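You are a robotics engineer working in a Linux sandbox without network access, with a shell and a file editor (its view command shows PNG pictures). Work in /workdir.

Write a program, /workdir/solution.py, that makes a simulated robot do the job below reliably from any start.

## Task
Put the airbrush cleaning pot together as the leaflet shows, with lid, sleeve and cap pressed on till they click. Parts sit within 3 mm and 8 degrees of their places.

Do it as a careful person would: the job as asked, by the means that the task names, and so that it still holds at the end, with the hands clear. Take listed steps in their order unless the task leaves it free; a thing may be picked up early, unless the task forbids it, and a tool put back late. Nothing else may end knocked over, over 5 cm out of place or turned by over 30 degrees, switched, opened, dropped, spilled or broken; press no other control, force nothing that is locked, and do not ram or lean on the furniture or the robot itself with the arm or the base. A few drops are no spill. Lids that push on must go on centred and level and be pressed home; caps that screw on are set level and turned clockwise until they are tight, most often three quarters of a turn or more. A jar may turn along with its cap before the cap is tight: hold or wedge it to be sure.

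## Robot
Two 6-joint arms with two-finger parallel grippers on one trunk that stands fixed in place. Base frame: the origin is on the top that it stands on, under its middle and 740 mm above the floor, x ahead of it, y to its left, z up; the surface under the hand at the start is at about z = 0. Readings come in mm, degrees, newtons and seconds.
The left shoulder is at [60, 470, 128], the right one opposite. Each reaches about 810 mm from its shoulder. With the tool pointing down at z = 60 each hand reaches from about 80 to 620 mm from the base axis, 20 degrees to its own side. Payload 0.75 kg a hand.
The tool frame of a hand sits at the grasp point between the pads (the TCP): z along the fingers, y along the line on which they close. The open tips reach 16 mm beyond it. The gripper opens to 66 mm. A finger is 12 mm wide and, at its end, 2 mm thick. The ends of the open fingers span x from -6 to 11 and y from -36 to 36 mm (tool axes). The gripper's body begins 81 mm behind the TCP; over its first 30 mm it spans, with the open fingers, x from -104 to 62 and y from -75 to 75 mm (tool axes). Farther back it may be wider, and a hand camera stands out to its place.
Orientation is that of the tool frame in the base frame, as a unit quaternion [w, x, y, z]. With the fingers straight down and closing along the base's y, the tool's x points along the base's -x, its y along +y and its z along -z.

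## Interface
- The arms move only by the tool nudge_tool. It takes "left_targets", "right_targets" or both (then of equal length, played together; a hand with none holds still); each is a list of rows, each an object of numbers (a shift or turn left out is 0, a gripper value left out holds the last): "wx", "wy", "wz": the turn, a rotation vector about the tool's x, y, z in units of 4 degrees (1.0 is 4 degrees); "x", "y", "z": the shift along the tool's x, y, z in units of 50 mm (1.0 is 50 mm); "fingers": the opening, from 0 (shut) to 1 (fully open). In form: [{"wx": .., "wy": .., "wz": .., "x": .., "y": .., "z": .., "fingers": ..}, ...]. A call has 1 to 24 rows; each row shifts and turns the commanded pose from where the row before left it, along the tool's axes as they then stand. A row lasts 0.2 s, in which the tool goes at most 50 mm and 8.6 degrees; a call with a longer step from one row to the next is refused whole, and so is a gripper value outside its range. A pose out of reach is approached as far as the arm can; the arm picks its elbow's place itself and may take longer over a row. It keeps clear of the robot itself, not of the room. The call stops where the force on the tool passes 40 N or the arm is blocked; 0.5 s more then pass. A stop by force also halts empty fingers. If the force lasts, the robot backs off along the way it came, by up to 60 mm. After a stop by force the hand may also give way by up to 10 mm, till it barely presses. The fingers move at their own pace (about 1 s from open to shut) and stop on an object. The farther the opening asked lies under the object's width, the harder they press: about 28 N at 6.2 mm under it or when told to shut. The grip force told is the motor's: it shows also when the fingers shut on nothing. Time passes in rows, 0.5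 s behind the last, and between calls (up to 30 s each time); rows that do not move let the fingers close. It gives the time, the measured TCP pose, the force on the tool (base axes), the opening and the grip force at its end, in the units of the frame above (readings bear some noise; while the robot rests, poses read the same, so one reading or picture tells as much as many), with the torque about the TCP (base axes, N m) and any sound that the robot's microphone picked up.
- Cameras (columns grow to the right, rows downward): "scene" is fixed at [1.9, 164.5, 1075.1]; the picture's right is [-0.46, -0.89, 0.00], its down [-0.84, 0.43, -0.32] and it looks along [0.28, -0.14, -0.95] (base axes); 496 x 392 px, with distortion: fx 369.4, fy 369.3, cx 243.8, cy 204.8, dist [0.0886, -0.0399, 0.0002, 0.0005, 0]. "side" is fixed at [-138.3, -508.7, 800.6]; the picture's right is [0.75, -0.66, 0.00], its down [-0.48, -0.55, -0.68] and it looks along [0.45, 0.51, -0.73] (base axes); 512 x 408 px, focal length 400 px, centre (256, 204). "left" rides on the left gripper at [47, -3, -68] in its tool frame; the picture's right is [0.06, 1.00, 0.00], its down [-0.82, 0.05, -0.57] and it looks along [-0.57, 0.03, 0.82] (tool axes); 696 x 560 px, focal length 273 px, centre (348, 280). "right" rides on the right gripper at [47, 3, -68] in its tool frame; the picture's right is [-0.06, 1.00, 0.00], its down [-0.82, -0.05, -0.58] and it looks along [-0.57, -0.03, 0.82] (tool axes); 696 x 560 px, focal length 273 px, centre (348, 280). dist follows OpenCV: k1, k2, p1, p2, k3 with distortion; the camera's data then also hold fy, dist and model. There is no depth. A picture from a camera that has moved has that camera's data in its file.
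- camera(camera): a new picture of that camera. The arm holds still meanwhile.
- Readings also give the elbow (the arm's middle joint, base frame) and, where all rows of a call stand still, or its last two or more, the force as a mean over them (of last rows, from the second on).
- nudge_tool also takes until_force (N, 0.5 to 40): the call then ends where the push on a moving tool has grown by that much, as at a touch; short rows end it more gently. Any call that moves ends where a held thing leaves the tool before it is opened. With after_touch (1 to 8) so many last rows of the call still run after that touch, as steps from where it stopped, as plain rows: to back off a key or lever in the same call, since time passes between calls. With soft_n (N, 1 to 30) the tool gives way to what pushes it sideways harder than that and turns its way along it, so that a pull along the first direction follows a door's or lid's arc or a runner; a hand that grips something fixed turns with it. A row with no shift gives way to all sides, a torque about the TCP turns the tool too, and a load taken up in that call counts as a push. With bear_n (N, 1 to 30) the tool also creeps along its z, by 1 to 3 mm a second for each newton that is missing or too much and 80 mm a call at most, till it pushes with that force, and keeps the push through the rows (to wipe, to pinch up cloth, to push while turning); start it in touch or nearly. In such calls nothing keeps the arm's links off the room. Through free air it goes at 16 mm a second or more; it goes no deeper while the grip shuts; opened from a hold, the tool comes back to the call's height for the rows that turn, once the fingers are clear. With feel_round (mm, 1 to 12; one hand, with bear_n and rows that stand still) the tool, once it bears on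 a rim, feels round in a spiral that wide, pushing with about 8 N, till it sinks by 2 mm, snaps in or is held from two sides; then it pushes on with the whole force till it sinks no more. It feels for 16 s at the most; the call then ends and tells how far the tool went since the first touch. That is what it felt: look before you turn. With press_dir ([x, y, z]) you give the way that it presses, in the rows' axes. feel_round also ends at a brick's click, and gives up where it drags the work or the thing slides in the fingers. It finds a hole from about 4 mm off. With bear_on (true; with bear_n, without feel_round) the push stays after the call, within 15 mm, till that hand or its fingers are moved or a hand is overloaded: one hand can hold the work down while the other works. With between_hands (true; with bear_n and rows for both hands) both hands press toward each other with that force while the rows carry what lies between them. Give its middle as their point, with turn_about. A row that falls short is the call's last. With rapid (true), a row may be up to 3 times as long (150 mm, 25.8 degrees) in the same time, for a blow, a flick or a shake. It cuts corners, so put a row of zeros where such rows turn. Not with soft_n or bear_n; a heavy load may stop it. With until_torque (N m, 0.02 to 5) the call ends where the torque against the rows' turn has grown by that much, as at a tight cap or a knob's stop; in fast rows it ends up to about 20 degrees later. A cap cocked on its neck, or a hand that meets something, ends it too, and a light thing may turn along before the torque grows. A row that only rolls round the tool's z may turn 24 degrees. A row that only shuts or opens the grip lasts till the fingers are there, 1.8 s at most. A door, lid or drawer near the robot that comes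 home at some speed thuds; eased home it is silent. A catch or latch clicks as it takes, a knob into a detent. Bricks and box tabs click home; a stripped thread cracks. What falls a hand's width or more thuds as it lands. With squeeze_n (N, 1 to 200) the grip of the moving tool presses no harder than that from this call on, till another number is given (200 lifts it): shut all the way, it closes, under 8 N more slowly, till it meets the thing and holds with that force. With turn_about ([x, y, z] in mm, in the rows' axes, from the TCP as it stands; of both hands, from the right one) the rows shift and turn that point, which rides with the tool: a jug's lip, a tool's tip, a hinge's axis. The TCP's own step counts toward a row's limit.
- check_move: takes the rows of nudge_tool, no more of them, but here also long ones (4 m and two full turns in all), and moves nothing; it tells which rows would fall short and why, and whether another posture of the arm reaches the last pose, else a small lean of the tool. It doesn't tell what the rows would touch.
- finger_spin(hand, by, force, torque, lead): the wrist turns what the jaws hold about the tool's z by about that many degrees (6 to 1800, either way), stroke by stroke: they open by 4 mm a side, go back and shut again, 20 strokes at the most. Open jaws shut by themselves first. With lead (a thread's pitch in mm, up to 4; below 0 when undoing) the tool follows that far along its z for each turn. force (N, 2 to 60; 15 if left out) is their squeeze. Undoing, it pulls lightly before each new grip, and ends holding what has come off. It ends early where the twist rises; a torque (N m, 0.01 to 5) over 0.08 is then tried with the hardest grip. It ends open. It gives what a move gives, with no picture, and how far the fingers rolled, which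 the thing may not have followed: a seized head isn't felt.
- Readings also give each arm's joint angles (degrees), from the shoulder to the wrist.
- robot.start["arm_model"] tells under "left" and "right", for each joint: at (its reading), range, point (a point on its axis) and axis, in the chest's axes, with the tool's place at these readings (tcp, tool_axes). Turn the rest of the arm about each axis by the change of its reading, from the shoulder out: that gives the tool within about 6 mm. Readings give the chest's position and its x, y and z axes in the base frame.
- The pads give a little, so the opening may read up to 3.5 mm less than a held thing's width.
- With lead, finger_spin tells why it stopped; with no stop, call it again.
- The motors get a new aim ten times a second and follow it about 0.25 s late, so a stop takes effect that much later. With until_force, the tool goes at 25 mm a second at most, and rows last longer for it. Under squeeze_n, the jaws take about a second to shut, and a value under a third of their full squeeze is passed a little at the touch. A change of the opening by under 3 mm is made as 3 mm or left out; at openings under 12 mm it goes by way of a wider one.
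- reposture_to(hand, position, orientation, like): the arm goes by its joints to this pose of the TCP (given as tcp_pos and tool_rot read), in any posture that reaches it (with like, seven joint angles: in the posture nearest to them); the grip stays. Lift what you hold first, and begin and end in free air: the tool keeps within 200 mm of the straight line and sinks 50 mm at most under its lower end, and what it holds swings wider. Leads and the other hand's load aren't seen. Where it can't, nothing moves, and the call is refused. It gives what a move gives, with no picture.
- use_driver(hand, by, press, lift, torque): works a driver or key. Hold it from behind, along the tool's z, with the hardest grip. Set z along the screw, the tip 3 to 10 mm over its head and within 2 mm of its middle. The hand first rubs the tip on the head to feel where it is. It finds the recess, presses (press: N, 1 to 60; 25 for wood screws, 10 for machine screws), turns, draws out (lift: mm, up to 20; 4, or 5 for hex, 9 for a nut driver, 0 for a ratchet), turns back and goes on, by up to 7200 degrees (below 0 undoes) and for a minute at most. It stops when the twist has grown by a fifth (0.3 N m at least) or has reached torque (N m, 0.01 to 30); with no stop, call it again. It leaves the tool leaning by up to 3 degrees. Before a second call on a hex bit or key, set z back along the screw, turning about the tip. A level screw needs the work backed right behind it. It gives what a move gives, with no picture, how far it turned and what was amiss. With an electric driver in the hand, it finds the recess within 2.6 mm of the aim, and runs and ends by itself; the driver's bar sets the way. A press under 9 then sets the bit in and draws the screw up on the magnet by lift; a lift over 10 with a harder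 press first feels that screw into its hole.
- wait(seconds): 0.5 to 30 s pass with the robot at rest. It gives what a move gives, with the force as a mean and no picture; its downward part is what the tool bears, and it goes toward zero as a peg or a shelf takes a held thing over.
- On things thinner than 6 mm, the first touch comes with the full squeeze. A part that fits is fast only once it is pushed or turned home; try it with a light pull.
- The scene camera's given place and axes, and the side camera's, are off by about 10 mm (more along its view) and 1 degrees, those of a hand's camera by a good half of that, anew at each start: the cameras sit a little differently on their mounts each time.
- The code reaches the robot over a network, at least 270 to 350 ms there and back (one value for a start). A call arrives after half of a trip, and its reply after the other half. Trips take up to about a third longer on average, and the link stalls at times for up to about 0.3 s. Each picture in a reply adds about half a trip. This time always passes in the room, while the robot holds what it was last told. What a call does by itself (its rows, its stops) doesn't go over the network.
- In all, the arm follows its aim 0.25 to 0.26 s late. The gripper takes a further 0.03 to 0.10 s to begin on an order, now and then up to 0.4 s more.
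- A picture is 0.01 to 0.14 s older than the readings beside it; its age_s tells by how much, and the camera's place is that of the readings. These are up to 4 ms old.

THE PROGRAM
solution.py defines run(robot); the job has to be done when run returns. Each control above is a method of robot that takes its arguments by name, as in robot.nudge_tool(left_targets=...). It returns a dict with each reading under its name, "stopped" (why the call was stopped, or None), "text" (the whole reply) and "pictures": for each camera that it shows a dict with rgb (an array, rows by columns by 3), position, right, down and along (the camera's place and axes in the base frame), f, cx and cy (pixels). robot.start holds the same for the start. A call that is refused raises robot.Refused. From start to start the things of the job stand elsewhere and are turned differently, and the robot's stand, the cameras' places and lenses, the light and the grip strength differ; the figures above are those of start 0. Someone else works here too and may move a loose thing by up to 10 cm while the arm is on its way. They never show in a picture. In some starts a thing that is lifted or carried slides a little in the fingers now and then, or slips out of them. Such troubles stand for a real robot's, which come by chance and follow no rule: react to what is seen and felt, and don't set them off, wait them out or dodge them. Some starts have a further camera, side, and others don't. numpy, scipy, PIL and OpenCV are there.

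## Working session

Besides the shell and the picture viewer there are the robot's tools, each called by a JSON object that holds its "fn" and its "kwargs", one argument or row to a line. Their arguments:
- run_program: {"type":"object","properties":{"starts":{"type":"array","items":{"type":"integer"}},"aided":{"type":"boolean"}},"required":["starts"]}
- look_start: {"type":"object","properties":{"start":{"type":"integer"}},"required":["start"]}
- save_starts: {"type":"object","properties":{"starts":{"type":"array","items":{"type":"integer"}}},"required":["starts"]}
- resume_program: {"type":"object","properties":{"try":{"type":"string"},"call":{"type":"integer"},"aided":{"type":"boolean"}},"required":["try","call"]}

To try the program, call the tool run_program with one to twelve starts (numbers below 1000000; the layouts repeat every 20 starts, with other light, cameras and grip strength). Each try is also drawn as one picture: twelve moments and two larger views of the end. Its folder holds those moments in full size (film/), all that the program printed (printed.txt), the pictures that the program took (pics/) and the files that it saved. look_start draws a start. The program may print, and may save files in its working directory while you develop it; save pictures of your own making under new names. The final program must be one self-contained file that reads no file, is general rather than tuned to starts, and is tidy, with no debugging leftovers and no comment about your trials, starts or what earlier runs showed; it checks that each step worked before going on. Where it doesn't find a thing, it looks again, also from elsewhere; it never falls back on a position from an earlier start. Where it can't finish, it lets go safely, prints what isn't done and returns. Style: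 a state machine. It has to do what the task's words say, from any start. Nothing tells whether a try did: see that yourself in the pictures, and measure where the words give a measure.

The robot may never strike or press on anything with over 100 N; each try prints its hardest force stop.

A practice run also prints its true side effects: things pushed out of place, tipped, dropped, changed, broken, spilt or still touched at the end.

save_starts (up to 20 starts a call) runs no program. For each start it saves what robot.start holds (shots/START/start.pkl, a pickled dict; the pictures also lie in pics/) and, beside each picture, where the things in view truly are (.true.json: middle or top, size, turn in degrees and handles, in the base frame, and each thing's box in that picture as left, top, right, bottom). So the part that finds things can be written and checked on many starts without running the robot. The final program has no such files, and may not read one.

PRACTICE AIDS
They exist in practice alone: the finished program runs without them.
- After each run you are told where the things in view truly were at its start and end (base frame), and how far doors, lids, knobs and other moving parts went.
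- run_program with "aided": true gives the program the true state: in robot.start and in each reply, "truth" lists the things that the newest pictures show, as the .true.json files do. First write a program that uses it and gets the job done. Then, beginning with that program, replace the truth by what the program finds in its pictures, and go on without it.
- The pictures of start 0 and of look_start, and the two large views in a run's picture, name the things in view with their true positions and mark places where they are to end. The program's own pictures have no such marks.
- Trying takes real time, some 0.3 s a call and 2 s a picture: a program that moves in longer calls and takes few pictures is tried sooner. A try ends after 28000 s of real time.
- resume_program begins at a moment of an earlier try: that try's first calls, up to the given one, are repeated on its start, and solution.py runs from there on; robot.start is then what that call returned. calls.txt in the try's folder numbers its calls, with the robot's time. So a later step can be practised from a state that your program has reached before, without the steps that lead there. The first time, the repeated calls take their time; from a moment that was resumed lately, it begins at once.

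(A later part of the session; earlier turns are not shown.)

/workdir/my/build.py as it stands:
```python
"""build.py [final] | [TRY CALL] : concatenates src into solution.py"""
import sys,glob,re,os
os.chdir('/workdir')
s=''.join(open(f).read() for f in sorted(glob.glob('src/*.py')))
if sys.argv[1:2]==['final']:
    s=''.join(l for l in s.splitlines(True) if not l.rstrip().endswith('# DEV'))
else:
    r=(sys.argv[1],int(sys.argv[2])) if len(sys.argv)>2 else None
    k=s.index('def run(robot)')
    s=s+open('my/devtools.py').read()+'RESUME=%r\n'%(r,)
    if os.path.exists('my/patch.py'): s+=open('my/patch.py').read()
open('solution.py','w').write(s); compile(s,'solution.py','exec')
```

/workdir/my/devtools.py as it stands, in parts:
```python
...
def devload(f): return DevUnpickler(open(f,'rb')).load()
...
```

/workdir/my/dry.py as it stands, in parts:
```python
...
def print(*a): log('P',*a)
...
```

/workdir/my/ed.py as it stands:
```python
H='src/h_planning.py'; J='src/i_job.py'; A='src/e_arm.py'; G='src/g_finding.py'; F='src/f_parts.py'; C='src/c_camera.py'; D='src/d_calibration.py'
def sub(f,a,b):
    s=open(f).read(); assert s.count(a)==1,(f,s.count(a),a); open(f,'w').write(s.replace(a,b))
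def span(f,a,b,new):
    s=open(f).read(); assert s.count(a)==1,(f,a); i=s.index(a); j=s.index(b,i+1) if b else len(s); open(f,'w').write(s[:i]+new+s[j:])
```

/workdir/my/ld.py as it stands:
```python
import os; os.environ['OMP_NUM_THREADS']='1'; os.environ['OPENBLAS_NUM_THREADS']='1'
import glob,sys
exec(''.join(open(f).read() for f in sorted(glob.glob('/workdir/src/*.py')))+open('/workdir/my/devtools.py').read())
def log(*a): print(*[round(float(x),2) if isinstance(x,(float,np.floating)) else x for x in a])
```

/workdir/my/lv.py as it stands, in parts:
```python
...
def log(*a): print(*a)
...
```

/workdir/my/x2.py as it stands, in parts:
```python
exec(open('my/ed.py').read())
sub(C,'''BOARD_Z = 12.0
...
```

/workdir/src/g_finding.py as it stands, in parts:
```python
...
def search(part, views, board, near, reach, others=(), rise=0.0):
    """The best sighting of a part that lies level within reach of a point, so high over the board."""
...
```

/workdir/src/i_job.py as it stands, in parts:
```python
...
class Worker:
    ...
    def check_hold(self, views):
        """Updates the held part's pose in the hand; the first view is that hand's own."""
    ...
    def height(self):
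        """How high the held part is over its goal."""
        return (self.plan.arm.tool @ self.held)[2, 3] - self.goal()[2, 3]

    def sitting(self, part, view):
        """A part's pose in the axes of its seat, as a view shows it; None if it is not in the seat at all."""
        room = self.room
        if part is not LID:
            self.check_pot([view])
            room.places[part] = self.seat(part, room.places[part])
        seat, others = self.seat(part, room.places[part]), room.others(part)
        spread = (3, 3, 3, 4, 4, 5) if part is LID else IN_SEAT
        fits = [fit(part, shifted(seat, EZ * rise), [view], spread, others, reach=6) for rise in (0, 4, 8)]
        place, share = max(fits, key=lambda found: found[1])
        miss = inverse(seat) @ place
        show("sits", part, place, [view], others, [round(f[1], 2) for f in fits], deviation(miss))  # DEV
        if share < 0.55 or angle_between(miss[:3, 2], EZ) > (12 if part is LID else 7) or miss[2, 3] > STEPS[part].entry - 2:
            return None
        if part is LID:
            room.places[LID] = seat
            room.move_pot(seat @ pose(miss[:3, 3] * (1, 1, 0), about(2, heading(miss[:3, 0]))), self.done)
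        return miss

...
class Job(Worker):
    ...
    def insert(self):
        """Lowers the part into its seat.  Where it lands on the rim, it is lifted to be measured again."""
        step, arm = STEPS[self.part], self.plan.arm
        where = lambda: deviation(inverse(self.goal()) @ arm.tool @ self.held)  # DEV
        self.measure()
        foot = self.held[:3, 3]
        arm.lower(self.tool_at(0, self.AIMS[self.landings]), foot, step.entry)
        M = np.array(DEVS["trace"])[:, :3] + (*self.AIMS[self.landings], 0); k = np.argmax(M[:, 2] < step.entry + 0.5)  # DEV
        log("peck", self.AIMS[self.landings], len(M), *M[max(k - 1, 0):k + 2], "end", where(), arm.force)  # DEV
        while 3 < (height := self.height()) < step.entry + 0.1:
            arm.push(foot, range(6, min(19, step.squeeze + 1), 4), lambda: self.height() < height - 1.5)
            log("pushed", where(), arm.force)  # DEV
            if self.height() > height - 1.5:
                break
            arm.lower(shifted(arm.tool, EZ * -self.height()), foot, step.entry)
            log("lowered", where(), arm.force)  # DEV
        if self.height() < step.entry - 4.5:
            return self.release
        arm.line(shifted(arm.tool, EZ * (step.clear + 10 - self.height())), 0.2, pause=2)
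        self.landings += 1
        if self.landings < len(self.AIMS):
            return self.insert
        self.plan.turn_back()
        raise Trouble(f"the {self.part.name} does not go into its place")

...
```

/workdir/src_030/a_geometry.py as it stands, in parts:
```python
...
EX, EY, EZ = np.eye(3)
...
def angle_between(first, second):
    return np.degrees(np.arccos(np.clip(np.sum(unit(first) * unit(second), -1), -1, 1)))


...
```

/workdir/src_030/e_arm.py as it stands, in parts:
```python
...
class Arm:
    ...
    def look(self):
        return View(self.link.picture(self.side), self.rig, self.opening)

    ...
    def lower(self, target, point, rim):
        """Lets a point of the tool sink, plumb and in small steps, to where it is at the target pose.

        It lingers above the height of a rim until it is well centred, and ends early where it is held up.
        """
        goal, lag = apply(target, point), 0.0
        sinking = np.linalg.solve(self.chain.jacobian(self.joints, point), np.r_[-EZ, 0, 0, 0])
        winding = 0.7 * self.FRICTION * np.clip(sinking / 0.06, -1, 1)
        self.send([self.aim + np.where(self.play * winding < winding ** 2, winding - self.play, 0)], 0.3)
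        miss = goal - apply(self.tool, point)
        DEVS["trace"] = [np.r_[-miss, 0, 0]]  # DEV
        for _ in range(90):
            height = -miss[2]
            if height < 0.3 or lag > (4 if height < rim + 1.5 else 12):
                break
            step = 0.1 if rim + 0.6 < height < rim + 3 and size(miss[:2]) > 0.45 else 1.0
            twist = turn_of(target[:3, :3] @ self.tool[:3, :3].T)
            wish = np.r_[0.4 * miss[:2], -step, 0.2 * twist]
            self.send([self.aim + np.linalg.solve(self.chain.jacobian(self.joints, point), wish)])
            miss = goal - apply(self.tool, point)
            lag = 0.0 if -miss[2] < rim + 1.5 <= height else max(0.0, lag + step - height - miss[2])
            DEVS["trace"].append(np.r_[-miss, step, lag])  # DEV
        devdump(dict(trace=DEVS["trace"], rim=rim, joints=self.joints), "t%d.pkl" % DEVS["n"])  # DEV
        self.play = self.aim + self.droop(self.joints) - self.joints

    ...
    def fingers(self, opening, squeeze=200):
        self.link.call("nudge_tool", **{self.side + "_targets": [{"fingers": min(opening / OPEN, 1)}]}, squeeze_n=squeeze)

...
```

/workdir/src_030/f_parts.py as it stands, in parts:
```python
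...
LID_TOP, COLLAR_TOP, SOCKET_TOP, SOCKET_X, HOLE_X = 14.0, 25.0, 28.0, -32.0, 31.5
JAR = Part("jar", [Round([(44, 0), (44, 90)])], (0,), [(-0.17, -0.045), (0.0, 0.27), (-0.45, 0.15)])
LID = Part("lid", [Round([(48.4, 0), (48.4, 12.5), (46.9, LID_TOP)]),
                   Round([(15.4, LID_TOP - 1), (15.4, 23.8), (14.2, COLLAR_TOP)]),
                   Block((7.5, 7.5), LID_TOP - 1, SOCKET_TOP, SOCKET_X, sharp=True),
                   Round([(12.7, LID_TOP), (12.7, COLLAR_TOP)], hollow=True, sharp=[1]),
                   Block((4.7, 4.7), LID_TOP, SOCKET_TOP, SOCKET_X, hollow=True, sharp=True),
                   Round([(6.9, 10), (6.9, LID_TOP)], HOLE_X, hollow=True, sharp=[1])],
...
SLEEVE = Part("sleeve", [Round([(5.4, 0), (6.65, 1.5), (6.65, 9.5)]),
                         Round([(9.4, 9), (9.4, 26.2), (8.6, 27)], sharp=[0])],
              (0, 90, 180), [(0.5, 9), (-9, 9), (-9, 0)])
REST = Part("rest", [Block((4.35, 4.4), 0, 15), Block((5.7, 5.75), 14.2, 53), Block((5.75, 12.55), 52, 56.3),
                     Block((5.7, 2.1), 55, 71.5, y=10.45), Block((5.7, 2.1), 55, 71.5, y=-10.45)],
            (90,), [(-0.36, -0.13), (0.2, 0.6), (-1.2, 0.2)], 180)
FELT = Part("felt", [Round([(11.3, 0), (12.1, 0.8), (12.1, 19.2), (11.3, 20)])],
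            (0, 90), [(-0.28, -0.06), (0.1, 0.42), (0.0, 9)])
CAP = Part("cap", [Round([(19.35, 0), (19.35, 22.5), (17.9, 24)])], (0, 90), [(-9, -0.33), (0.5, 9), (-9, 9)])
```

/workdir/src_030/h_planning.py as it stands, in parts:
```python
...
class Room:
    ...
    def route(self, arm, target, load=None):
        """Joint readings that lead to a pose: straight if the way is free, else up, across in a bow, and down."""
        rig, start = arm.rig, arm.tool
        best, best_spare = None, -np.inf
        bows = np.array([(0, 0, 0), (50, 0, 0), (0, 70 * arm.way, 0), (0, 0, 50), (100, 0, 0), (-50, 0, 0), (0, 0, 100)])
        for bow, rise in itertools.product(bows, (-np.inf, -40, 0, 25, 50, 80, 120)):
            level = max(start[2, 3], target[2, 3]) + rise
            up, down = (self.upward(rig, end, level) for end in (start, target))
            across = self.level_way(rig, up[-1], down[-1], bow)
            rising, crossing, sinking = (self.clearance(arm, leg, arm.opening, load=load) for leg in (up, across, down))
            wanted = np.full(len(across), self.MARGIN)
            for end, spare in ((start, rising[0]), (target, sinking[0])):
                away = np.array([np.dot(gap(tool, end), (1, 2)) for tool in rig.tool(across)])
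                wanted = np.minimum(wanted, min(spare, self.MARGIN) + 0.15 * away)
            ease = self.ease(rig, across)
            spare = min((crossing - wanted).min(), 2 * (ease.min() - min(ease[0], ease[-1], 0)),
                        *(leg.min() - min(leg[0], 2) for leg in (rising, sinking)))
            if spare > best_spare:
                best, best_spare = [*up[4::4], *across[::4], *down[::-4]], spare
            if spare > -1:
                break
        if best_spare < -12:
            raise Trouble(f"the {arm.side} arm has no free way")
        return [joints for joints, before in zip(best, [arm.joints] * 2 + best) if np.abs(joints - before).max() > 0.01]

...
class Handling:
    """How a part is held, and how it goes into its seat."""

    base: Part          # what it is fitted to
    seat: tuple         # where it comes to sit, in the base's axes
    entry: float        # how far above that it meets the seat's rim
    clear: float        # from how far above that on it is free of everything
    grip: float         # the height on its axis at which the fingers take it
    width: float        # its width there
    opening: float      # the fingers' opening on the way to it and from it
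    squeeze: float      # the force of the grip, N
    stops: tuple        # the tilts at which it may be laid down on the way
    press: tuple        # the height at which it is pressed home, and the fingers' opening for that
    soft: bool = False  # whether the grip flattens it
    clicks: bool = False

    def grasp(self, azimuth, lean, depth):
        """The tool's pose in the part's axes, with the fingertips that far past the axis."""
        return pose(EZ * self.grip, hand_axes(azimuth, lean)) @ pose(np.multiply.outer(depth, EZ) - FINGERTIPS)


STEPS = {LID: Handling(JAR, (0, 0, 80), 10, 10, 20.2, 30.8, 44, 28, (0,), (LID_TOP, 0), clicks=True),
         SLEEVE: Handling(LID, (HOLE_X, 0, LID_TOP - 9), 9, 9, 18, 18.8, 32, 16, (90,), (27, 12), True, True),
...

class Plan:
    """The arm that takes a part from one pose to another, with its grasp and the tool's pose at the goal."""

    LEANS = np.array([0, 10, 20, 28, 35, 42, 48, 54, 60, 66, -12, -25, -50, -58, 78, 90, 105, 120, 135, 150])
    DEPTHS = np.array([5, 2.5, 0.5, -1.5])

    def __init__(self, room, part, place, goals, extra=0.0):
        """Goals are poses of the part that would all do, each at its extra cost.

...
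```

```bash
cd /workdir && cat > my/y9.py <<'EOF'
exec(open('my/lv.py').read())
for f in sorted(glob.glob('runs/031_start37/t*.pkl'),key=lambda f:int(f.split('/t')[1][:-4])):
    n=int(f.split('/t')[1][:-4])
    if not 420<n<630: continue
    d=devload(f); T=np.array(d['trace']); print(n,'z',*['%.1f'%z for z in T[:,2]]); 
    if n in (440,500,597) or n<442: print('   x',*['%.1f'%z for z in T[:,0]]); print('   y',*['%.1f'%z for z in T[:,1]]); print(d['joints'])
EOF
python my/y9.py; cat > my/y10.py <<'EOF'
import glob,re,sys
for r in sorted(glob.glob('runs/02[79]_*')+glob.glob('runs/03*_*')):
    L=open(r+'/log.txt').read().splitlines(); st=None; o=''
    for l in L:
        if l.startswith('=='): st=l.split()[1:3]
        if st==['insert',sys.argv[1]]:
            if l.startswith('peck'): v=re.search(r'end \[([^\]]*)\]',l).group(1).split(); o+=' | %.1f'%float(v[2])
            if l.startswith(('pushed','lowered')): v=re.search(r'\[([^\]]*)\]',l).group(1).split(); o+=' %s%.1f'%(l[0],float(v[2]))
            if l.strip().startswith('push '): o+=' ^'
        if st==['check',sys.argv[1]] and ' sits ' in l and '=>' not in o: v=re.findall(r'\[([^\]]*)\]',l)[-1].split(); o+=' => z%.1f t%.1f'%(float(v[2]),(float(v[3])**2+float(v[4])**2)**.5)
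    print(r[5:].replace('start',''),o)
EOF
python my/y10.py lid
```

```text
440 z 29.8 29.2 29.3 29.3 30.5 30.9 31.9 32.1 32.2 30.6 30.7 28.1 28.3 28.2 27.8
   x 1.5 -0.3 -0.3 -0.3 -1.3 -1.1 -0.9 -0.7 -0.7 -0.1 -0.0 -0.5 0.1 0.3 0.6
   y 1.4 0.3 0.4 0.4 -0.8 -0.6 -0.2 -0.1 0.2 -0.1 0.1 -0.2 0.4 0.2 0.1
[ 46.28  31.3   59.91   3.23  70.26 -17.38]
465 z 28.2 26.8 26.0 25.0 23.8 22.2 21.1 20.2 19.4 18.4 16.0 14.2 14.1 14.1 14.0 12.7 11.3 11.4 11.4 11.3 11.4
485 z 28.8 27.3 27.2 26.8 26.4 26.3 26.5 26.3 26.7 26.7 26.8 26.8 26.8 26.8 26.0 25.6
500 z 27.2 27.1 27.0 27.1 27.0 27.1 27.2 26.9 27.1 27.2 29.6
   x 0.3 0.2 -0.4 -0.4 -0.2 -0.1 0.1 -0.4 -0.3 -0.3 0.0
   y 0.6 0.5 -0.3 -0.3 -0.3 -0.1 0.1 -0.4 -0.4 -0.2 0.1
[ 46.3   31.04  59.99   3.41  70.36 -17.12]
523 z 29.9 27.4 27.5 27.7 27.9 28.0 27.9 27.9 27.8 27.7 27.2 23.8 23.6 23.5 23.3 23.4 23.2 23.2 23.0
546 z 29.1 27.1 25.5 25.5 25.5 19.5 15.1 15.2 14.4 14.2 12.9 12.5 11.2 11.4 11.7 11.6 10.8 10.8 10.6
581 z 30.6 29.4 28.6 27.7 28.0 28.3 28.8 28.9 27.3 26.6 26.1 25.3 23.9 23.7 23.4 23.1 20.7 20.5 19.0 18.9 18.8 18.5 18.5 17.7 16.5 15.7 15.6 15.4 15.1
597 z 29.8 29.8 30.0 30.8 31.1 35.7 35.4 33.8 32.1 31.6 31.7 31.6
   x 0.3 0.2 -0.2 -1.7 -1.4 -1.4 -1.1 -0.9 0.1 0.2 0.6 0.9
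   y -1.5 -1.5 -1.1 -1.1 -0.9 -0.0 0.0 -0.4 0.0 0.1 0.2 0.6
[ 46.11  31.22  59.37   3.61  70.68 -17.65]
624 z 24.2 22.8 22.9 21.8 21.6 21.7 21.7 21.9 20.2 19.7 19.5 18.2 17.5 15.0 12.8 12.7 11.8 11.5 10.8 10.8 10.7 10.8 10.8
027_1  | 9.5 ^ ^ p3.1 l1.5 => z1.2 t0.2
027_10  | 2.7 => z1.3 t0.4
027_11 
027_12  | 1.2 => z0.7 t0.3
027_13  | 0.7 => z0.9 t0.3
027_14  | 0.7 => z0.8 t0.1
027_4  | -0.2 => z-0.4 t0.3
027_5  | 1.6 => z1.3 t0.3
027_6  | 5.6 ^ p1.1 l1.2 => z0.7 t0.2
027_7  | 1.0 => z1.2 t0.1
027_8  | 0.2 => z-0.4 t0.5
027_9  | 1.0 => z0.8 t0.3
029_11  | 6.8 ^ p3.9 l0.2 => z-0.0 t0.4
029_15  | 8.8 ^ ^ ^ ^ p9.2 | 19.6 | 7.1 ^ ^ ^ ^ p6.2 | 7.2 ^ ^ ^ ^ p6.8 | 7.0 ^ ^ ^ ^ p7.6 | 8.8 ^ p6.9 l6.1 ^ ^ ^ ^ p5.5 => z-2.2 t0.3
029_16  | 7.8 ^ ^ ^ ^ p7.6 | 0.2 => z-2.4 t0.1
029_17  | 2.6 => z1.2 t0.4
029_18  | 5.0 ^ p2.0 l1.4 => z0.9 t0.5
029_19  | 8.8 ^ ^ ^ p6.9 l4.3 ^ ^ ^ ^ p4.3 => z4.6 t6.3
029_4  | 1.2 => z-0.2 t0.3
030_20  | 1.1 => z-0.0 t0.1
030_21  | 1.5 => z0.8 t0.4
030_22  | 0.2 => z-0.1 t0.8
030_23  | 12.4 | 7.9 ^ ^ p5.6 l2.7 => z3.4 t6.2
030_24  | 2.7 => z0.7 t0.3
030_25  | 0.5 => z1.1 t0.2
030_26  | 10.5 | 0.3 => z-1.7 t0.2
030_27  | 4.0 ^ p2.0 l1.7 => z1.4 t0.1
030_28  | 6.4 ^ ^ p6.2 | 6.8 ^ p2.2 l0.2 => z0.3 t0.1
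030_29  | 2.4 => z1.0 t0.3
030_30  | 9.7 ^ p6.8 l5.1 ^ ^ p1.7 l1.2 => z0.7 t0.6
030_31  | 7.2 ^ ^ ^ p4.7 l4.6 ^ ^ ^ ^ p4.6 => z4.8 t6.2
031_31  | 8.3 ^ ^ ^ ^ p5.8 l5.8 ^ ^ ^ ^ p4.9 => z4.6 t7.3
031_32  | 0.3 => z0.5 t0.4
031_33  | 0.8 => z1.1 t0.2
031_34  | 1.9 => z1.4 t0.3
031_35  | 3.9 ^ p1.5 l2.1 => z0.5 t0.2
031_36  | -0.4 => z-0.5 t0.1
031_37  | 7.3 ^ p2.5 l0.2 => z-0.1 t0.3
031_38  | 10.2 | 1.9 => z0.8 t0.4
031_39  | 8.0 ^ ^ p5.8 l0.4 => z0.3 t0.1
031_40  | 3.8 ^ ^ p1.3 l1.2 => z1.0 t0.1
031_41 
031_42  | 0.3 => z-0.1 t0.5
```

```bash
cd /workdir && cat > my/x3.py <<'EOF'
exec(open('my/ed.py').read())
sub(A,"lag > (4 if height < rim + 1.5 else 12)","lag > (4 if height < rim + 1.5 else 22)")
sub(H,'''        if best_spare < -12:
''','''        if best_spare < -12:
            arm.shunned.append(target)
''')
sub(H,'''    stops: tuple  ''','''    coax: float         # the most force with which it is pushed over the rim, N
    stops: tuple  ''')
span(H,'STEPS = {','class Plan:','''STEPS = {LID: Handling(JAR, (0, 0, 80), 10, 10, 20.2, 30.8, 44, 28, 10, (0,), (LID_TOP, 0), clicks=True),
         SLEEVE: Handling(LID, (HOLE_X, 0, LID_TOP - 9), 9, 9, 18, 18.8, 32, 16, 14, (90,), (27, 12), True, True),
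         REST: Handling(LID, (SOCKET_X, 0, LID_TOP), 14, 14, 26, 11.4, 28, 28, 18, (90,), (71.5, 19)),
         FELT: Handling(LID, (0, 0, LID_TOP), 11, 11, 18, 24.2, 34, 10, 10, (0, 90), (20, 8), soft=True),
         CAP: Handling(LID, (0, 0, LID_TOP), 11, 20, 14, 38.7, 51, 24, 18, (0, 90), (24, 0), clicks=True)}


''')
sub(J,"range(6, min(19, step.squeeze + 1), 4)","range(6, step.coax + 1, 4)")
sub(J,"        if self.height() < step.entry - 4.5:\n","        if self.height() < step.entry - 4.5 and not self.cocked():\n")
sub(J,'''    def sitting(self, part, view):''','''    def cocked(self):
        """Whether the held part is the lid, and has caught on one side of the jar's rim and tipped in the fingers."""
        if self.part is not LID:
            return False
        self.check_hold([self.plan.arm.look()])
        return angle_between((self.plan.arm.tool @ self.held)[:3, 2], EZ) > 3

    def sitting(self, part, view):''')
EOF
python my/x3.py && python my/build.py && python my/y10.py cap | cut -c1-150 | tail -42; python my/y10.py sleeve | cut -c1-150 | tail -42
```

```text
027_10  | 6.0 ^ p6.0 => z2.5 t0.5
027_11 
027_12  | 10.1 ^ ^ p6.1 l2.5 => z1.9 t0.3
027_13  | 5.2 ^ ^ p1.8 l0.3 => z0.6 t0.1
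027_14  | 10.5 ^ ^ p4.2 l1.1 => z2.3 t1.0
027_4 
027_5  | 1.1 => z2.1 t0.7
027_6  | 10.2 ^ ^ p6.5 l1.4 => z2.1 t0.4
027_7  | 8.8 ^ ^ p6.6 l1.7 => z1.3 t0.5
027_8  | 8.2 ^ p5.0 l1.2 => z1.9 t0.1
027_9  | 5.7 ^ p5.2 => z2.3 t0.3
029_11  | 2.7 => z1.1 t1.3
029_15  | 9.6 ^ p8.1 l1.9 => z1.9 t0.1
029_16  | 1.8 => z1.5 t0.3
029_17  | 25.9 | 14.0 | 9.9 ^ ^ p6.9 l5.3 ^ ^ p2.3 l1.8 => z1.9 t0.8
029_18  | 7.7 ^ p5.9 l5.0 ^ ^ p2.0 l1.9 => z1.8 t0.7
029_19  | 1.0 => z1.6 t0.5
029_4  | 5.5 ^ p3.4 l1.3 => z1.2 t1.0
030_20  | 10.4 ^ p7.8 l3.9 ^ ^ p1.7 l1.1 => z1.6 t0.8
030_21  | 14.6 | 15.1 | 3.3 ^ ^ p3.0 => z1.9 t0.7
030_22  | 11.3 | 2.8 => z1.2 t0.5
030_23  | 10.4 ^ p8.4 l1.7 => z1.9 t0.6
030_24  | 1.6 => z1.8 t0.6
030_25  | 6.8 ^ ^ p1.9 l0.1 => z0.3 t0.6
030_26  | 1.4 => z1.1 t0.3
030_27  | 15.0 | 32.7 | 28.6 | 1.6 => z1.9 t0.6
030_28  | 1.8 => z1.5 t0.2
030_29  | 9.8 ^ ^ ^ p3.1 l2.1 => z1.6 t1.2
030_30  | 4.6 ^ ^ p1.5 l1.0 => z1.6 t0.7
030_31  | 15.8 | 0.9 => z1.2 t0.9
031_31  | 8.9 ^ ^ ^ p6.1 l0.8 => z1.6 t0.4
031_32  | 7.0 ^ ^ p2.2 l1.8 => z1.9 t0.7
031_33  | 6.6 ^ ^ p4.5 l1.1 => z1.1 t0.3
031_34  | 2.1 => z1.5 t1.3
031_35  | 11.3 | 5.2 ^ p1.9 l1.3 => z1.2 t0.9
031_36  | 10.0 ^ ^ p5.4 l2.0 => z1.8 t0.1
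031_37  | 27.8 | 11.4 | 25.6 | 29.6 | 23.0 | 10.6 ^ p9.3 | 15.1 | 31.6 | 10.8 ^ ^ ^ p2.2 l1.6 => z1.6 t0.1
031_38  | 6.2 ^ ^ p2.0 l1.9 => z1.7 t0.5
031_39  | 1.1 => z1.5 t0.5
031_40  | 8.2 ^ p5.6 l1.7 => z1.9 t0.2
031_41 
031_42  | 11.3 | 14.3 | 1.6 => z1.5 t1.4
027_10  | 2.0 => z2.2 t1.8
027_11 
027_12  | 8.6 ^ p9.1 | 6.9 ^ ^ p3.9 l4.6 ^ ^ p1.7 l2.1 => z1.2 t0.1
027_13  | 1.4 => z1.6 t1.0
027_14  | 8.3 ^ ^ p2.1 l1.5 => z1.0 t0.9
027_4 
027_5  | 1.1 => z1.5 t1.0
027_6  | 8.6 ^ ^ ^ p2.3 l1.5 => z1.6 t0.7
027_7  | 9.1 | 1.5 => z1.5 t1.0
027_8  | 1.6 => z1.7 t0.5
027_9  | 8.1 ^ ^ p2.1 l1.9 => z1.9 t0.2
029_11  | 7.7 ^ ^ p3.2 l0.7 => z1.6 t0.4
029_15  | 8.7 ^ ^ p5.5 l4.0 ^ p2.3 l1.1 => z1.8 t0.8
029_16  | 1.9 => z1.1 t0.0
029_17  | 1.2 => z1.1 t0.2
029_18  | 8.1 ^ p9.4 | 1.9 => z1.9 t1.2
029_19  | 1.2 => z1.4 t0.6
029_4  | 1.6 => z1.3 t0.5
030_20  | 5.3 ^ p2.9 l2.0 => z1.2 t0.5
030_21  | 8.8 ^ ^ ^ p8.9 | 8.8 ^ p6.5 l1.9 => z2.0 t0.2
030_22  | 1.6 => z2.0 t0.3
030_23  | 8.4 ^ ^ ^ p2.3 l1.5 => z1.6 t0.7
030_24  | 1.2 => z1.5 t0.3
030_25  | 3.6 ^ ^ p1.5 l0.4 => z2.4 t0.1
030_26  | 1.2 => z1.6 t0.5
030_27  | 8.7 ^ ^ p4.9 l1.7 => z1.6 t0.7
030_28  | 5.0 ^ ^ p1.7 l1.6 => z2.1 t0.1
030_29  | 1.4 => z1.4 t1.0
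030_30  | 1.8 => z2.1 t1.8
030_31  | 23.2 | 23.4 | 22.6 | 22.8 | 23.0 | 18.8 | 18.7 | 22.8 | 22.2 | 23.1 | 23.1 | 23.3 | 15.3 | 15.8 | 15.7 | 15.7 | 15.8 | 15.3 | 15.9 | 15.8 | 
031_31  | 1.1 => z1.1 t0.8
031_32  | 9.0 ^ ^ ^ p8.5 | 6.9 ^ p3.9 l0.8 => z1.2 t0.2
031_33  | 1.7 => z1.8 t0.1
031_34  | 8.4 ^ ^ p4.2 l1.9 => z1.3 t0.6
031_35  | 1.5 => z1.5 t0.5
031_36  | 1.2 => z1.3 t0.1
031_37  | 1.6 => z1.8 t0.6
031_38  | 8.0 ^ p6.1 l1.5 => z2.0 t1.3
031_39  | 7.8 ^ ^ p6.0 l1.7 => z1.8 t0.7
031_40  | 8.5 ^ ^ p4.3 l1.8 => z1.4 t0.5
031_41 
031_42  | 7.9 ^ ^ p3.3 l1.4 => z1.8 t0.2
```

{"fn": "run_program", "kwargs": {
  "starts": [41,31,37,43,44,45,46,47,48,49,50,51],
  "aided": true
}}

```text
start 41: the program ran to its end; ended at 780 s after 501 calls; force stops 0; side effects: none; picture: runs/035_start41/film.png
truly, at the start (base frame, mm): glass jar middle [296.0, 39.0, 57.0], turned 96.0 degrees; forked rest middle [314.0, 278.0, 18.0], turned -163.0 degrees; felt filter middle [295.0, -64.0, 22.0], turned -163.0 degrees; pot lid middle [330.0, 167.0, 26.0], turned -90.0 degrees; rubber inlet sleeve middle [284.0, -222.0, 21.0], turned -74.0 degrees; filter cap middle [426.0, 76.0, 24.0], turned -41.0 degrees; work board middle [361.0, 18.0, 12.0], turned -90.0 degrees; cleaning pot leaflet middle [631.0, -25.0, 133.0], turned -92.0 degrees
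truly, at the end (base frame, mm): glass jar middle [296.0, 43.0, 57.0], turned 97.0 degrees; forked rest middle [296.0, 75.0, 142.0], turned -91.0 degrees; felt filter middle [296.0, 44.0, 116.0], turned -123.0 degrees; pot lid middle [296.0, 43.0, 106.0], turned -90.0 degrees; rubber inlet sleeve middle [296.0, 12.0, 111.0], turned -162.0 degrees; filter cap middle [296.0, 43.0, 118.0], turned -96.0 degrees
the lid is in its place
the sleeve is in its place
the rest is in its place
the felt is in its place
the cap is in its place
the pot is put together

start 31: the program ran to its end; ended at 793 s after 484 calls; force stops 0; side effects: none; picture: runs/035_start31/film.png
truly, at the start (base frame, mm): glass jar middle [211.0, 4.0, 57.0], turned -23.0 degrees; forked rest middle [220.0, 294.0, 18.0], turned -164.0 degrees; felt filter middle [369.0, -69.0, 22.0], turned -13.0 degrees; pot lid middle [255.0, 181.0, 26.0], turned -105.0 degrees; rubber inlet sleeve middle [265.0, -234.0, 21.0], turned -168.0 degrees; filter cap middle [205.0, -147.0, 24.0], turned 38.0 degrees; cleaning pot leaflet middle [528.0, -12.0, 133.0], turned -90.0 degrees; work board middle [264.0, 34.0, 12.0], turned -90.0 degrees
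truly, at the end (base frame, mm): glass jar middle [210.0, 6.0, 57.0], turned -23.0 degrees; forked rest middle [211.0, 38.0, 142.0], turned -90.0 degrees; felt filter middle [210.0, 5.0, 116.0], turned 62.0 degrees; pot lid middle [210.0, 6.0, 106.0], turned -92.0 degrees; rubber inlet sleeve middle [210.0, -26.0, 111.0], turned -144.0 degrees; filter cap middle [210.0, 6.0, 118.0], turned 72.0 degrees
release: the right arm has no free way
the lid is in its place
the sleeve is in its place
the rest is in its place
the felt is in its place
the cap is in its place
the pot is put together

start 37: the program ran to its end; ended at 733 s after 509 calls; force stops 0; side effects: none; picture: runs/035_start37/film.png
truly, at the start (base frame, mm): glass jar middle [443.0, -53.0, 57.0], turned 20.0 degrees; forked rest middle [292.0, 282.0, 18.0], turned -166.0 degrees; felt filter middle [424.0, -164.0, 22.0], turned 28.0 degrees; pot lid middle [350.0, 178.0, 26.0], turned -26.0 degrees; rubber inlet sleeve middle [368.0, -251.0, 21.0], turned 129.0 degrees; filter cap middle [338.0, -80.0, 24.0], turned -80.0 degrees; work board middle [339.0, 22.0, 12.0], turned -90.0 degrees; cleaning pot leaflet middle [620.0, 11.0, 133.0], turned -89.0 degrees
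truly, at the end (base frame, mm): glass jar middle [443.0, -50.0, 57.0], turned 20.0 degrees; forked rest middle [438.0, -19.0, 142.0], turned -83.0 degrees; felt filter middle [443.0, -50.0, 116.0], turned 42.0 degrees; pot lid middle [443.0, -50.0, 106.0], turned -82.0 degrees; rubber inlet sleeve middle [447.0, -81.0, 111.0], turned 177.0 degrees; filter cap middle [443.0, -50.0, 118.0], turned -72.0 degrees
the lid is in its place
the sleeve is in its place
the rest is in its place
the felt is in its place
the cap is in its place
the pot is put together

start 43: the program ran to its end; ended at 1500 s after 361 calls; force stops 0; side effects: none; picture: runs/035_start43/film.png
truly, at the start (base frame, mm): glass jar middle [348.0, 13.0, 57.0], turned 26.0 degrees; forked rest middle [203.0, 286.0, 18.0], turned -164.0 degrees; felt filter middle [235.0, 169.0, 22.0], turned 29.0 degrees; pot lid middle [208.0, 78.0, 26.0], turned 76.0 degrees; rubber inlet sleeve middle [220.0, -265.0, 21.0], turned -89.0 degrees; filter cap middle [325.0, -162.0, 24.0], turned -45.0 degrees; cleaning pot leaflet middle [528.0, -12.0, 133.0], turned -90.0 degrees; work board middle [255.0, 27.0, 12.0], turned -88.0 degrees
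truly, at the end (base frame, mm): glass jar middle [348.0, 13.0, 57.0], turned 26.0 degrees; forked rest middle [203.0, 286.0, 18.0], turned -164.0 degrees; felt filter middle [235.0, 169.0, 22.0], turned 29.0 degrees; pot lid middle [350.0, 11.0, 111.0], turned -85.0 degrees; rubber inlet sleeve middle [220.0, -265.0, 21.0], turned -89.0 degrees; filter cap middle [325.0, -162.0, 24.0], turned -45.0 degrees
aim: the left arm was stopped: stopped in row 4 (left hand): the held thing left the tool; the commanded pose is now the measured one
find: the lid was not found
find: the lid was not found
find: the lid was not found
find: the lid was not found
find: the lid was not found
find: the lid was not found
find: the lid was not found
find: the lid was not found
find: the lid was not found
find: the lid was not found
find: the lid was not found
find: the lid was not found
find: the lid was not found
not done: lid, sleeve, rest, felt, cap

start 44: the program ran to its end; ended at 1165 s after 900 calls; force stops 3, the hardest at 41 N; side effects: none; picture: runs/035_start44/film.png
truly, at the start (base frame, mm): glass jar middle [250.0, -8.0, 57.0], turned -129.0 degrees; forked rest middle [200.0, 289.0, 18.0], turned -164.0 degrees; felt filter middle [303.0, -166.0, 22.0], turned 126.0 degrees; pot lid middle [214.0, 155.0, 26.0], turned 15.0 degrees; rubber inlet sleeve middle [175.0, -136.0, 21.0], turned 155.0 degrees; filter cap middle [348.0, -108.0, 24.0], turned 179.0 degrees; work board middle [251.0, 29.0, 12.0], turned -89.0 degrees; cleaning pot leaflet middle [529.0, -22.0, 133.0], turned -90.0 degrees
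truly, at the end (base frame, mm): glass jar middle [250.0, -3.0, 57.0], turned -129.0 degrees; forked rest middle [200.0, 289.0, 18.0], turned -164.0 degrees; felt filter middle [303.0, -166.0, 22.0], turned 126.0 degrees; pot lid middle [250.0, -3.0, 107.0], turned -88.0 degrees; rubber inlet sleeve middle [175.0, -136.0, 21.0], turned 155.0 degrees; filter cap middle [348.0, -108.0, 24.0], turned 179.0 degrees
press: the right arm was stopped: stopped in row 3 (right hand): the force on the tool passed its limit at 41 N (the readings are from after the stop); the commanded pose is now the measured one
press: the right arm was stopped: stopped in row 3 (right hand): the force on the tool passed its limit at 40 N (the readings are from after the stop); the commanded pose is now the measured one
press: the right arm was stopped: stopped in row 3 (right hand): the force on the tool passed its limit at 40 N (the readings are from after the stop); the commanded pose is now the measured one
not done: lid, sleeve, rest, felt, cap

start 45: the program ran to its end; ended at 720 s after 482 calls; force stops 0; side effects: none; picture: runs/035_start45/film.png
truly, at the start (base frame, mm): glass jar middle [356.0, -186.0, 57.0], turned 126.0 degrees; forked rest middle [208.0, 249.0, 18.0], turned -167.0 degrees; felt filter middle [334.0, -91.0, 22.0], turned -41.0 degrees; pot lid middle [189.0, 107.0, 26.0], turned -86.0 degrees; rubber inlet sleeve middle [183.0, -142.0, 26.0], turned -90.0 degrees; filter cap middle [320.0, 22.0, 24.0], turned -59.0 degrees; display stand box middle [322.0, 674.0, 8.0], turned -92.0 degrees
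truly, at the end (base frame, mm): glass jar middle [357.0, -192.0, 57.0], turned 118.0 degrees; forked rest middle [362.0, -160.0, 142.0], turned -99.0 degrees; felt filter middle [357.0, -192.0, 116.0], turned -25.0 degrees; pot lid middle [357.0, -192.0, 106.0], turned -98.0 degrees; rubber inlet sleeve middle [353.0, -223.0, 111.0], turned -107.0 degrees; filter cap middle [357.0, -192.0, 118.0], turned -47.0 degrees; display stand box middle [322.0, 674.0, 8.0], turned -92.0 degrees
the lid is in its place
the sleeve is in its place
the rest is in its place
the felt is in its place
the cap is in its place
the pot is put together

start 46: the program ran to its end; ended at 832 s after 580 calls; force stops 0; side effects: none; picture: runs/035_start46/film.png
truly, at the start (base frame, mm): glass jar middle [298.0, -22.0, 57.0], turned -155.0 degrees; forked rest middle [271.0, 270.0, 18.0], turned -161.0 degrees; felt filter middle [451.0, -158.0, 22.0], turned -161.0 degrees; pot lid middle [323.0, 140.0, 26.0], turned 31.0 degrees; rubber inlet sleeve middle [286.0, -305.0, 21.0], turned -164.0 degrees; filter cap middle [292.0, -146.0, 24.0], turned 55.0 degrees; display stand box middle [422.0, 674.0, 8.0], turned -92.0 degrees
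truly, at the end (base frame, mm): glass jar middle [377.0, 35.0, 57.0], turned -155.0 degrees; forked rest middle [378.0, 67.0, 142.0], turned -92.0 degrees; felt filter middle [377.0, 35.0, 116.0], turned -138.0 degrees; pot lid middle [377.0, 35.0, 106.0], turned -91.0 degrees; rubber inlet sleeve middle [377.0, 3.0, 111.0], turned -146.0 degrees; filter cap middle [377.0, 35.0, 118.0], turned 42.0 degrees; display stand box middle [422.0, 674.0, 8.0], turned -92.0 degrees
the lid is in its place
the sleeve is in its place
the rest is in its place
the felt is in its place
the cap is in its place
the pot is put together

start 47: the program ran to its end; ended at 1320 s after 967 calls; force stops 3, the hardest at 40 N; side effects: none; picture: runs/035_start47/film.png
truly, at the start (base frame, mm): glass jar middle [191.0, -48.0, 57.0], turned 97.0 degrees; forked rest middle [177.0, 288.0, 18.0], turned -162.0 degrees; felt filter middle [344.0, -75.0, 22.0], turned 126.0 degrees; pot lid middle [291.0, 184.0, 26.0], turned -39.0 degrees; rubber inlet sleeve middle [183.0, -206.0, 21.0], turned -111.0 degrees; filter cap middle [326.0, 14.0, 24.0], turned 18.0 degrees; display stand box middle [322.0, 674.0, 8.0], turned -92.0 degrees
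truly, at the end (base frame, mm): glass jar middle [192.0, -50.0, 57.0], turned 91.0 degrees; forked rest middle [189.0, -18.0, 142.0], turned -87.0 degrees; felt filter middle [192.0, -49.0, 116.0], turned 137.0 degrees; pot lid middle [192.0, -50.0, 106.0], turned -86.0 degrees; rubber inlet sleeve middle [194.0, -81.0, 111.0], turned -132.0 degrees; filter cap middle [192.0, -50.0, 118.0], turned 41.0 degrees; display stand box middle [322.0, 674.0, 8.0], turned -92.0 degrees
press: the right arm was stopped: stopped in row 3 (right hand): the force on the tool passed its limit at 40 N (the readings are from after the stop); the commanded pose is now the measured one
press: the right arm was stopped: stopped in row 3 (right hand): the force on the tool passed its limit at 40 N (the readings are from after the stop); the commanded pose is now the measured one
press: the right arm was stopped: stopped in row 3 (right hand): the force on the tool passed its limit at 40 N (the readings are from after the stop); the commanded pose is now the measured one
the lid is in its place
carry: the pot is not where it was
the sleeve is in its place
the rest is in its place
the felt is in its place
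the cap is in its place
the pot is put together

start 48: the program ran to its end; ended at 706 s after 478 calls; force stops 0; side effects: none; picture: runs/035_start48/film.png
truly, at the start (base frame, mm): glass jar middle [326.0, 0.0, 57.0], turned -137.0 degrees; forked rest middle [310.0, 300.0, 18.0], turned -167.0 degrees; felt filter middle [359.0, -158.0, 22.0], turned -179.0 degrees; pot lid middle [409.0, 170.0, 26.0], turned -112.0 degrees; rubber inlet sleeve middle [305.0, -250.0, 21.0], turned 21.0 degrees; filter cap middle [305.0, -163.0, 24.0], turned -58.0 degrees; work board middle [344.0, 38.0, 12.0], turned -92.0 degrees; cleaning pot leaflet middle [615.0, -62.0, 133.0], turned -90.0 degrees
truly, at the end (base frame, mm): glass jar middle [328.0, 2.0, 57.0], turned -137.0 degrees; forked rest middle [332.0, 34.0, 142.0], turned -98.0 degrees; felt filter middle [328.0, 3.0, 116.0], turned -166.0 degrees; pot lid middle [328.0, 2.0, 106.0], turned -97.0 degrees; rubber inlet sleeve middle [324.0, -29.0, 111.0], turned -176.0 degrees; filter cap middle [328.0, 2.0, 118.0], turned -33.0 degrees; display stand box middle [422.0, 674.0, 8.0], turned -92.0 degrees
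the lid is in its place
the sleeve is in its place
the rest is in its place
the felt is in its place
the cap is in its place
the pot is put together

start 49: the program ran to its end; ended at 805 s after 514 calls; force stops 0; side effects: none; picture: runs/035_start49/film.png
truly, at the start (base frame, mm): glass jar middle [294.0, -72.0, 57.0], turned 5.0 degrees; forked rest middle [211.0, 247.0, 18.0], turned -167.0 degrees; felt filter middle [208.0, 43.0, 22.0], turned -48.0 degrees; pot lid middle [273.0, 142.0, 26.0], turned 129.0 degrees; rubber inlet sleeve middle [327.0, -237.0, 21.0], turned -29.0 degrees; filter cap middle [198.0, -182.0, 24.0], turned 40.0 degrees; work board middle [251.0, -14.0, 12.0], turned -91.0 degrees; cleaning pot leaflet middle [523.0, 57.0, 133.0], turned -92.0 degrees
truly, at the end (base frame, mm): glass jar middle [294.0, -67.0, 57.0], turned 4.0 degrees; forked rest middle [296.0, -35.0, 142.0], turned -93.0 degrees; felt filter middle [295.0, -67.0, 116.0], turned -48.0 degrees; pot lid middle [294.0, -67.0, 106.0], turned -93.0 degrees; rubber inlet sleeve middle [293.0, -98.0, 111.0], turned 177.0 degrees; filter cap middle [294.0, -67.0, 118.0], turned 57.0 degrees
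the lid is in its place
the sleeve is in its place
the rest is in its place
the felt is in its place
the cap is in its place
the pot is put together

start 50: the program ran to its end; ended at 804 s after 547 calls; force stops 0; side effects: none; picture: runs/035_start50/film.png
truly, at the start (base frame, mm): glass jar middle [361.0, -18.0, 57.0], turned 101.0 degrees; forked rest middle [302.0, 271.0, 18.0], turned -164.0 degrees; felt filter middle [402.0, 72.0, 22.0], turned -23.0 degrees; pot lid middle [318.0, 161.0, 26.0], turned -89.0 degrees; rubber inlet sleeve middle [282.0, -120.0, 26.0], turned -89.0 degrees; filter cap middle [371.0, -126.0, 24.0], turned 159.0 degrees; work board middle [351.0, 11.0, 12.0], turned -89.0 degrees; cleaning pot leaflet middle [633.0, -12.0, 133.0], turned -90.0 degrees
truly, at the end (base frame, mm): glass jar middle [362.0, -12.0, 57.0], turned 102.0 degrees; forked rest middle [361.0, 19.0, 142.0], turned -88.0 degrees; felt filter middle [362.0, -12.0, 116.0], turned -40.0 degrees; pot lid middle [362.0, -12.0, 106.0], turned -87.0 degrees; rubber inlet sleeve middle [364.0, -44.0, 111.0], turned -86.0 degrees; filter cap middle [362.0, -12.0, 118.0], turned 172.0 degrees; display stand box middle [422.0, 674.0, 8.0], turned -92.0 degrees
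carry: the left arm was stopped: stopped in row 1 (left hand): the held thing left the tool; the commanded pose is now the measured one
the lid is in its place
the sleeve is in its place
the rest is in its place
the felt is in its place
the cap is in its place
the pot is put together

start 51: the program ran to its end; ended at 690 s after 452 calls; force stops 0; side effects: none; picture: runs/035_start51/film.png
truly, at the start (base frame, mm): glass jar middle [211.0, 4.0, 57.0], turned -23.0 degrees; forked rest middle [220.0, 294.0, 18.0], turned -164.0 degrees; felt filter middle [369.0, -69.0, 22.0], turned -13.0 degrees; pot lid middle [255.0, 181.0, 26.0], turned -105.0 degrees; rubber inlet sleeve middle [265.0, -234.0, 21.0], turned -168.0 degrees; filter cap middle [205.0, -147.0, 24.0], turned 38.0 degrees; display stand box middle [322.0, 674.0, 8.0], turned -92.0 degrees; cleaning pot leaflet middle [528.0, -12.0, 133.0], turned -90.0 degrees; work board middle [264.0, 34.0, 12.0], turned -90.0 degrees
truly, at the end (base frame, mm): glass jar middle [210.0, 3.0, 57.0], turned -21.0 degrees; forked rest middle [210.0, 35.0, 142.0], turned -89.0 degrees; felt filter middle [211.0, 3.0, 116.0], turned -51.0 degrees; pot lid middle [210.0, 3.0, 106.0], turned -89.0 degrees; rubber inlet sleeve middle [211.0, -29.0, 111.0], turned -134.0 degrees; filter cap middle [210.0, 3.0, 118.0], turned 73.0 degrees
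the lid is in its place
the sleeve is in its place
the rest is in its place
the felt is in its place
the cap is in its place
the pot is put together
```

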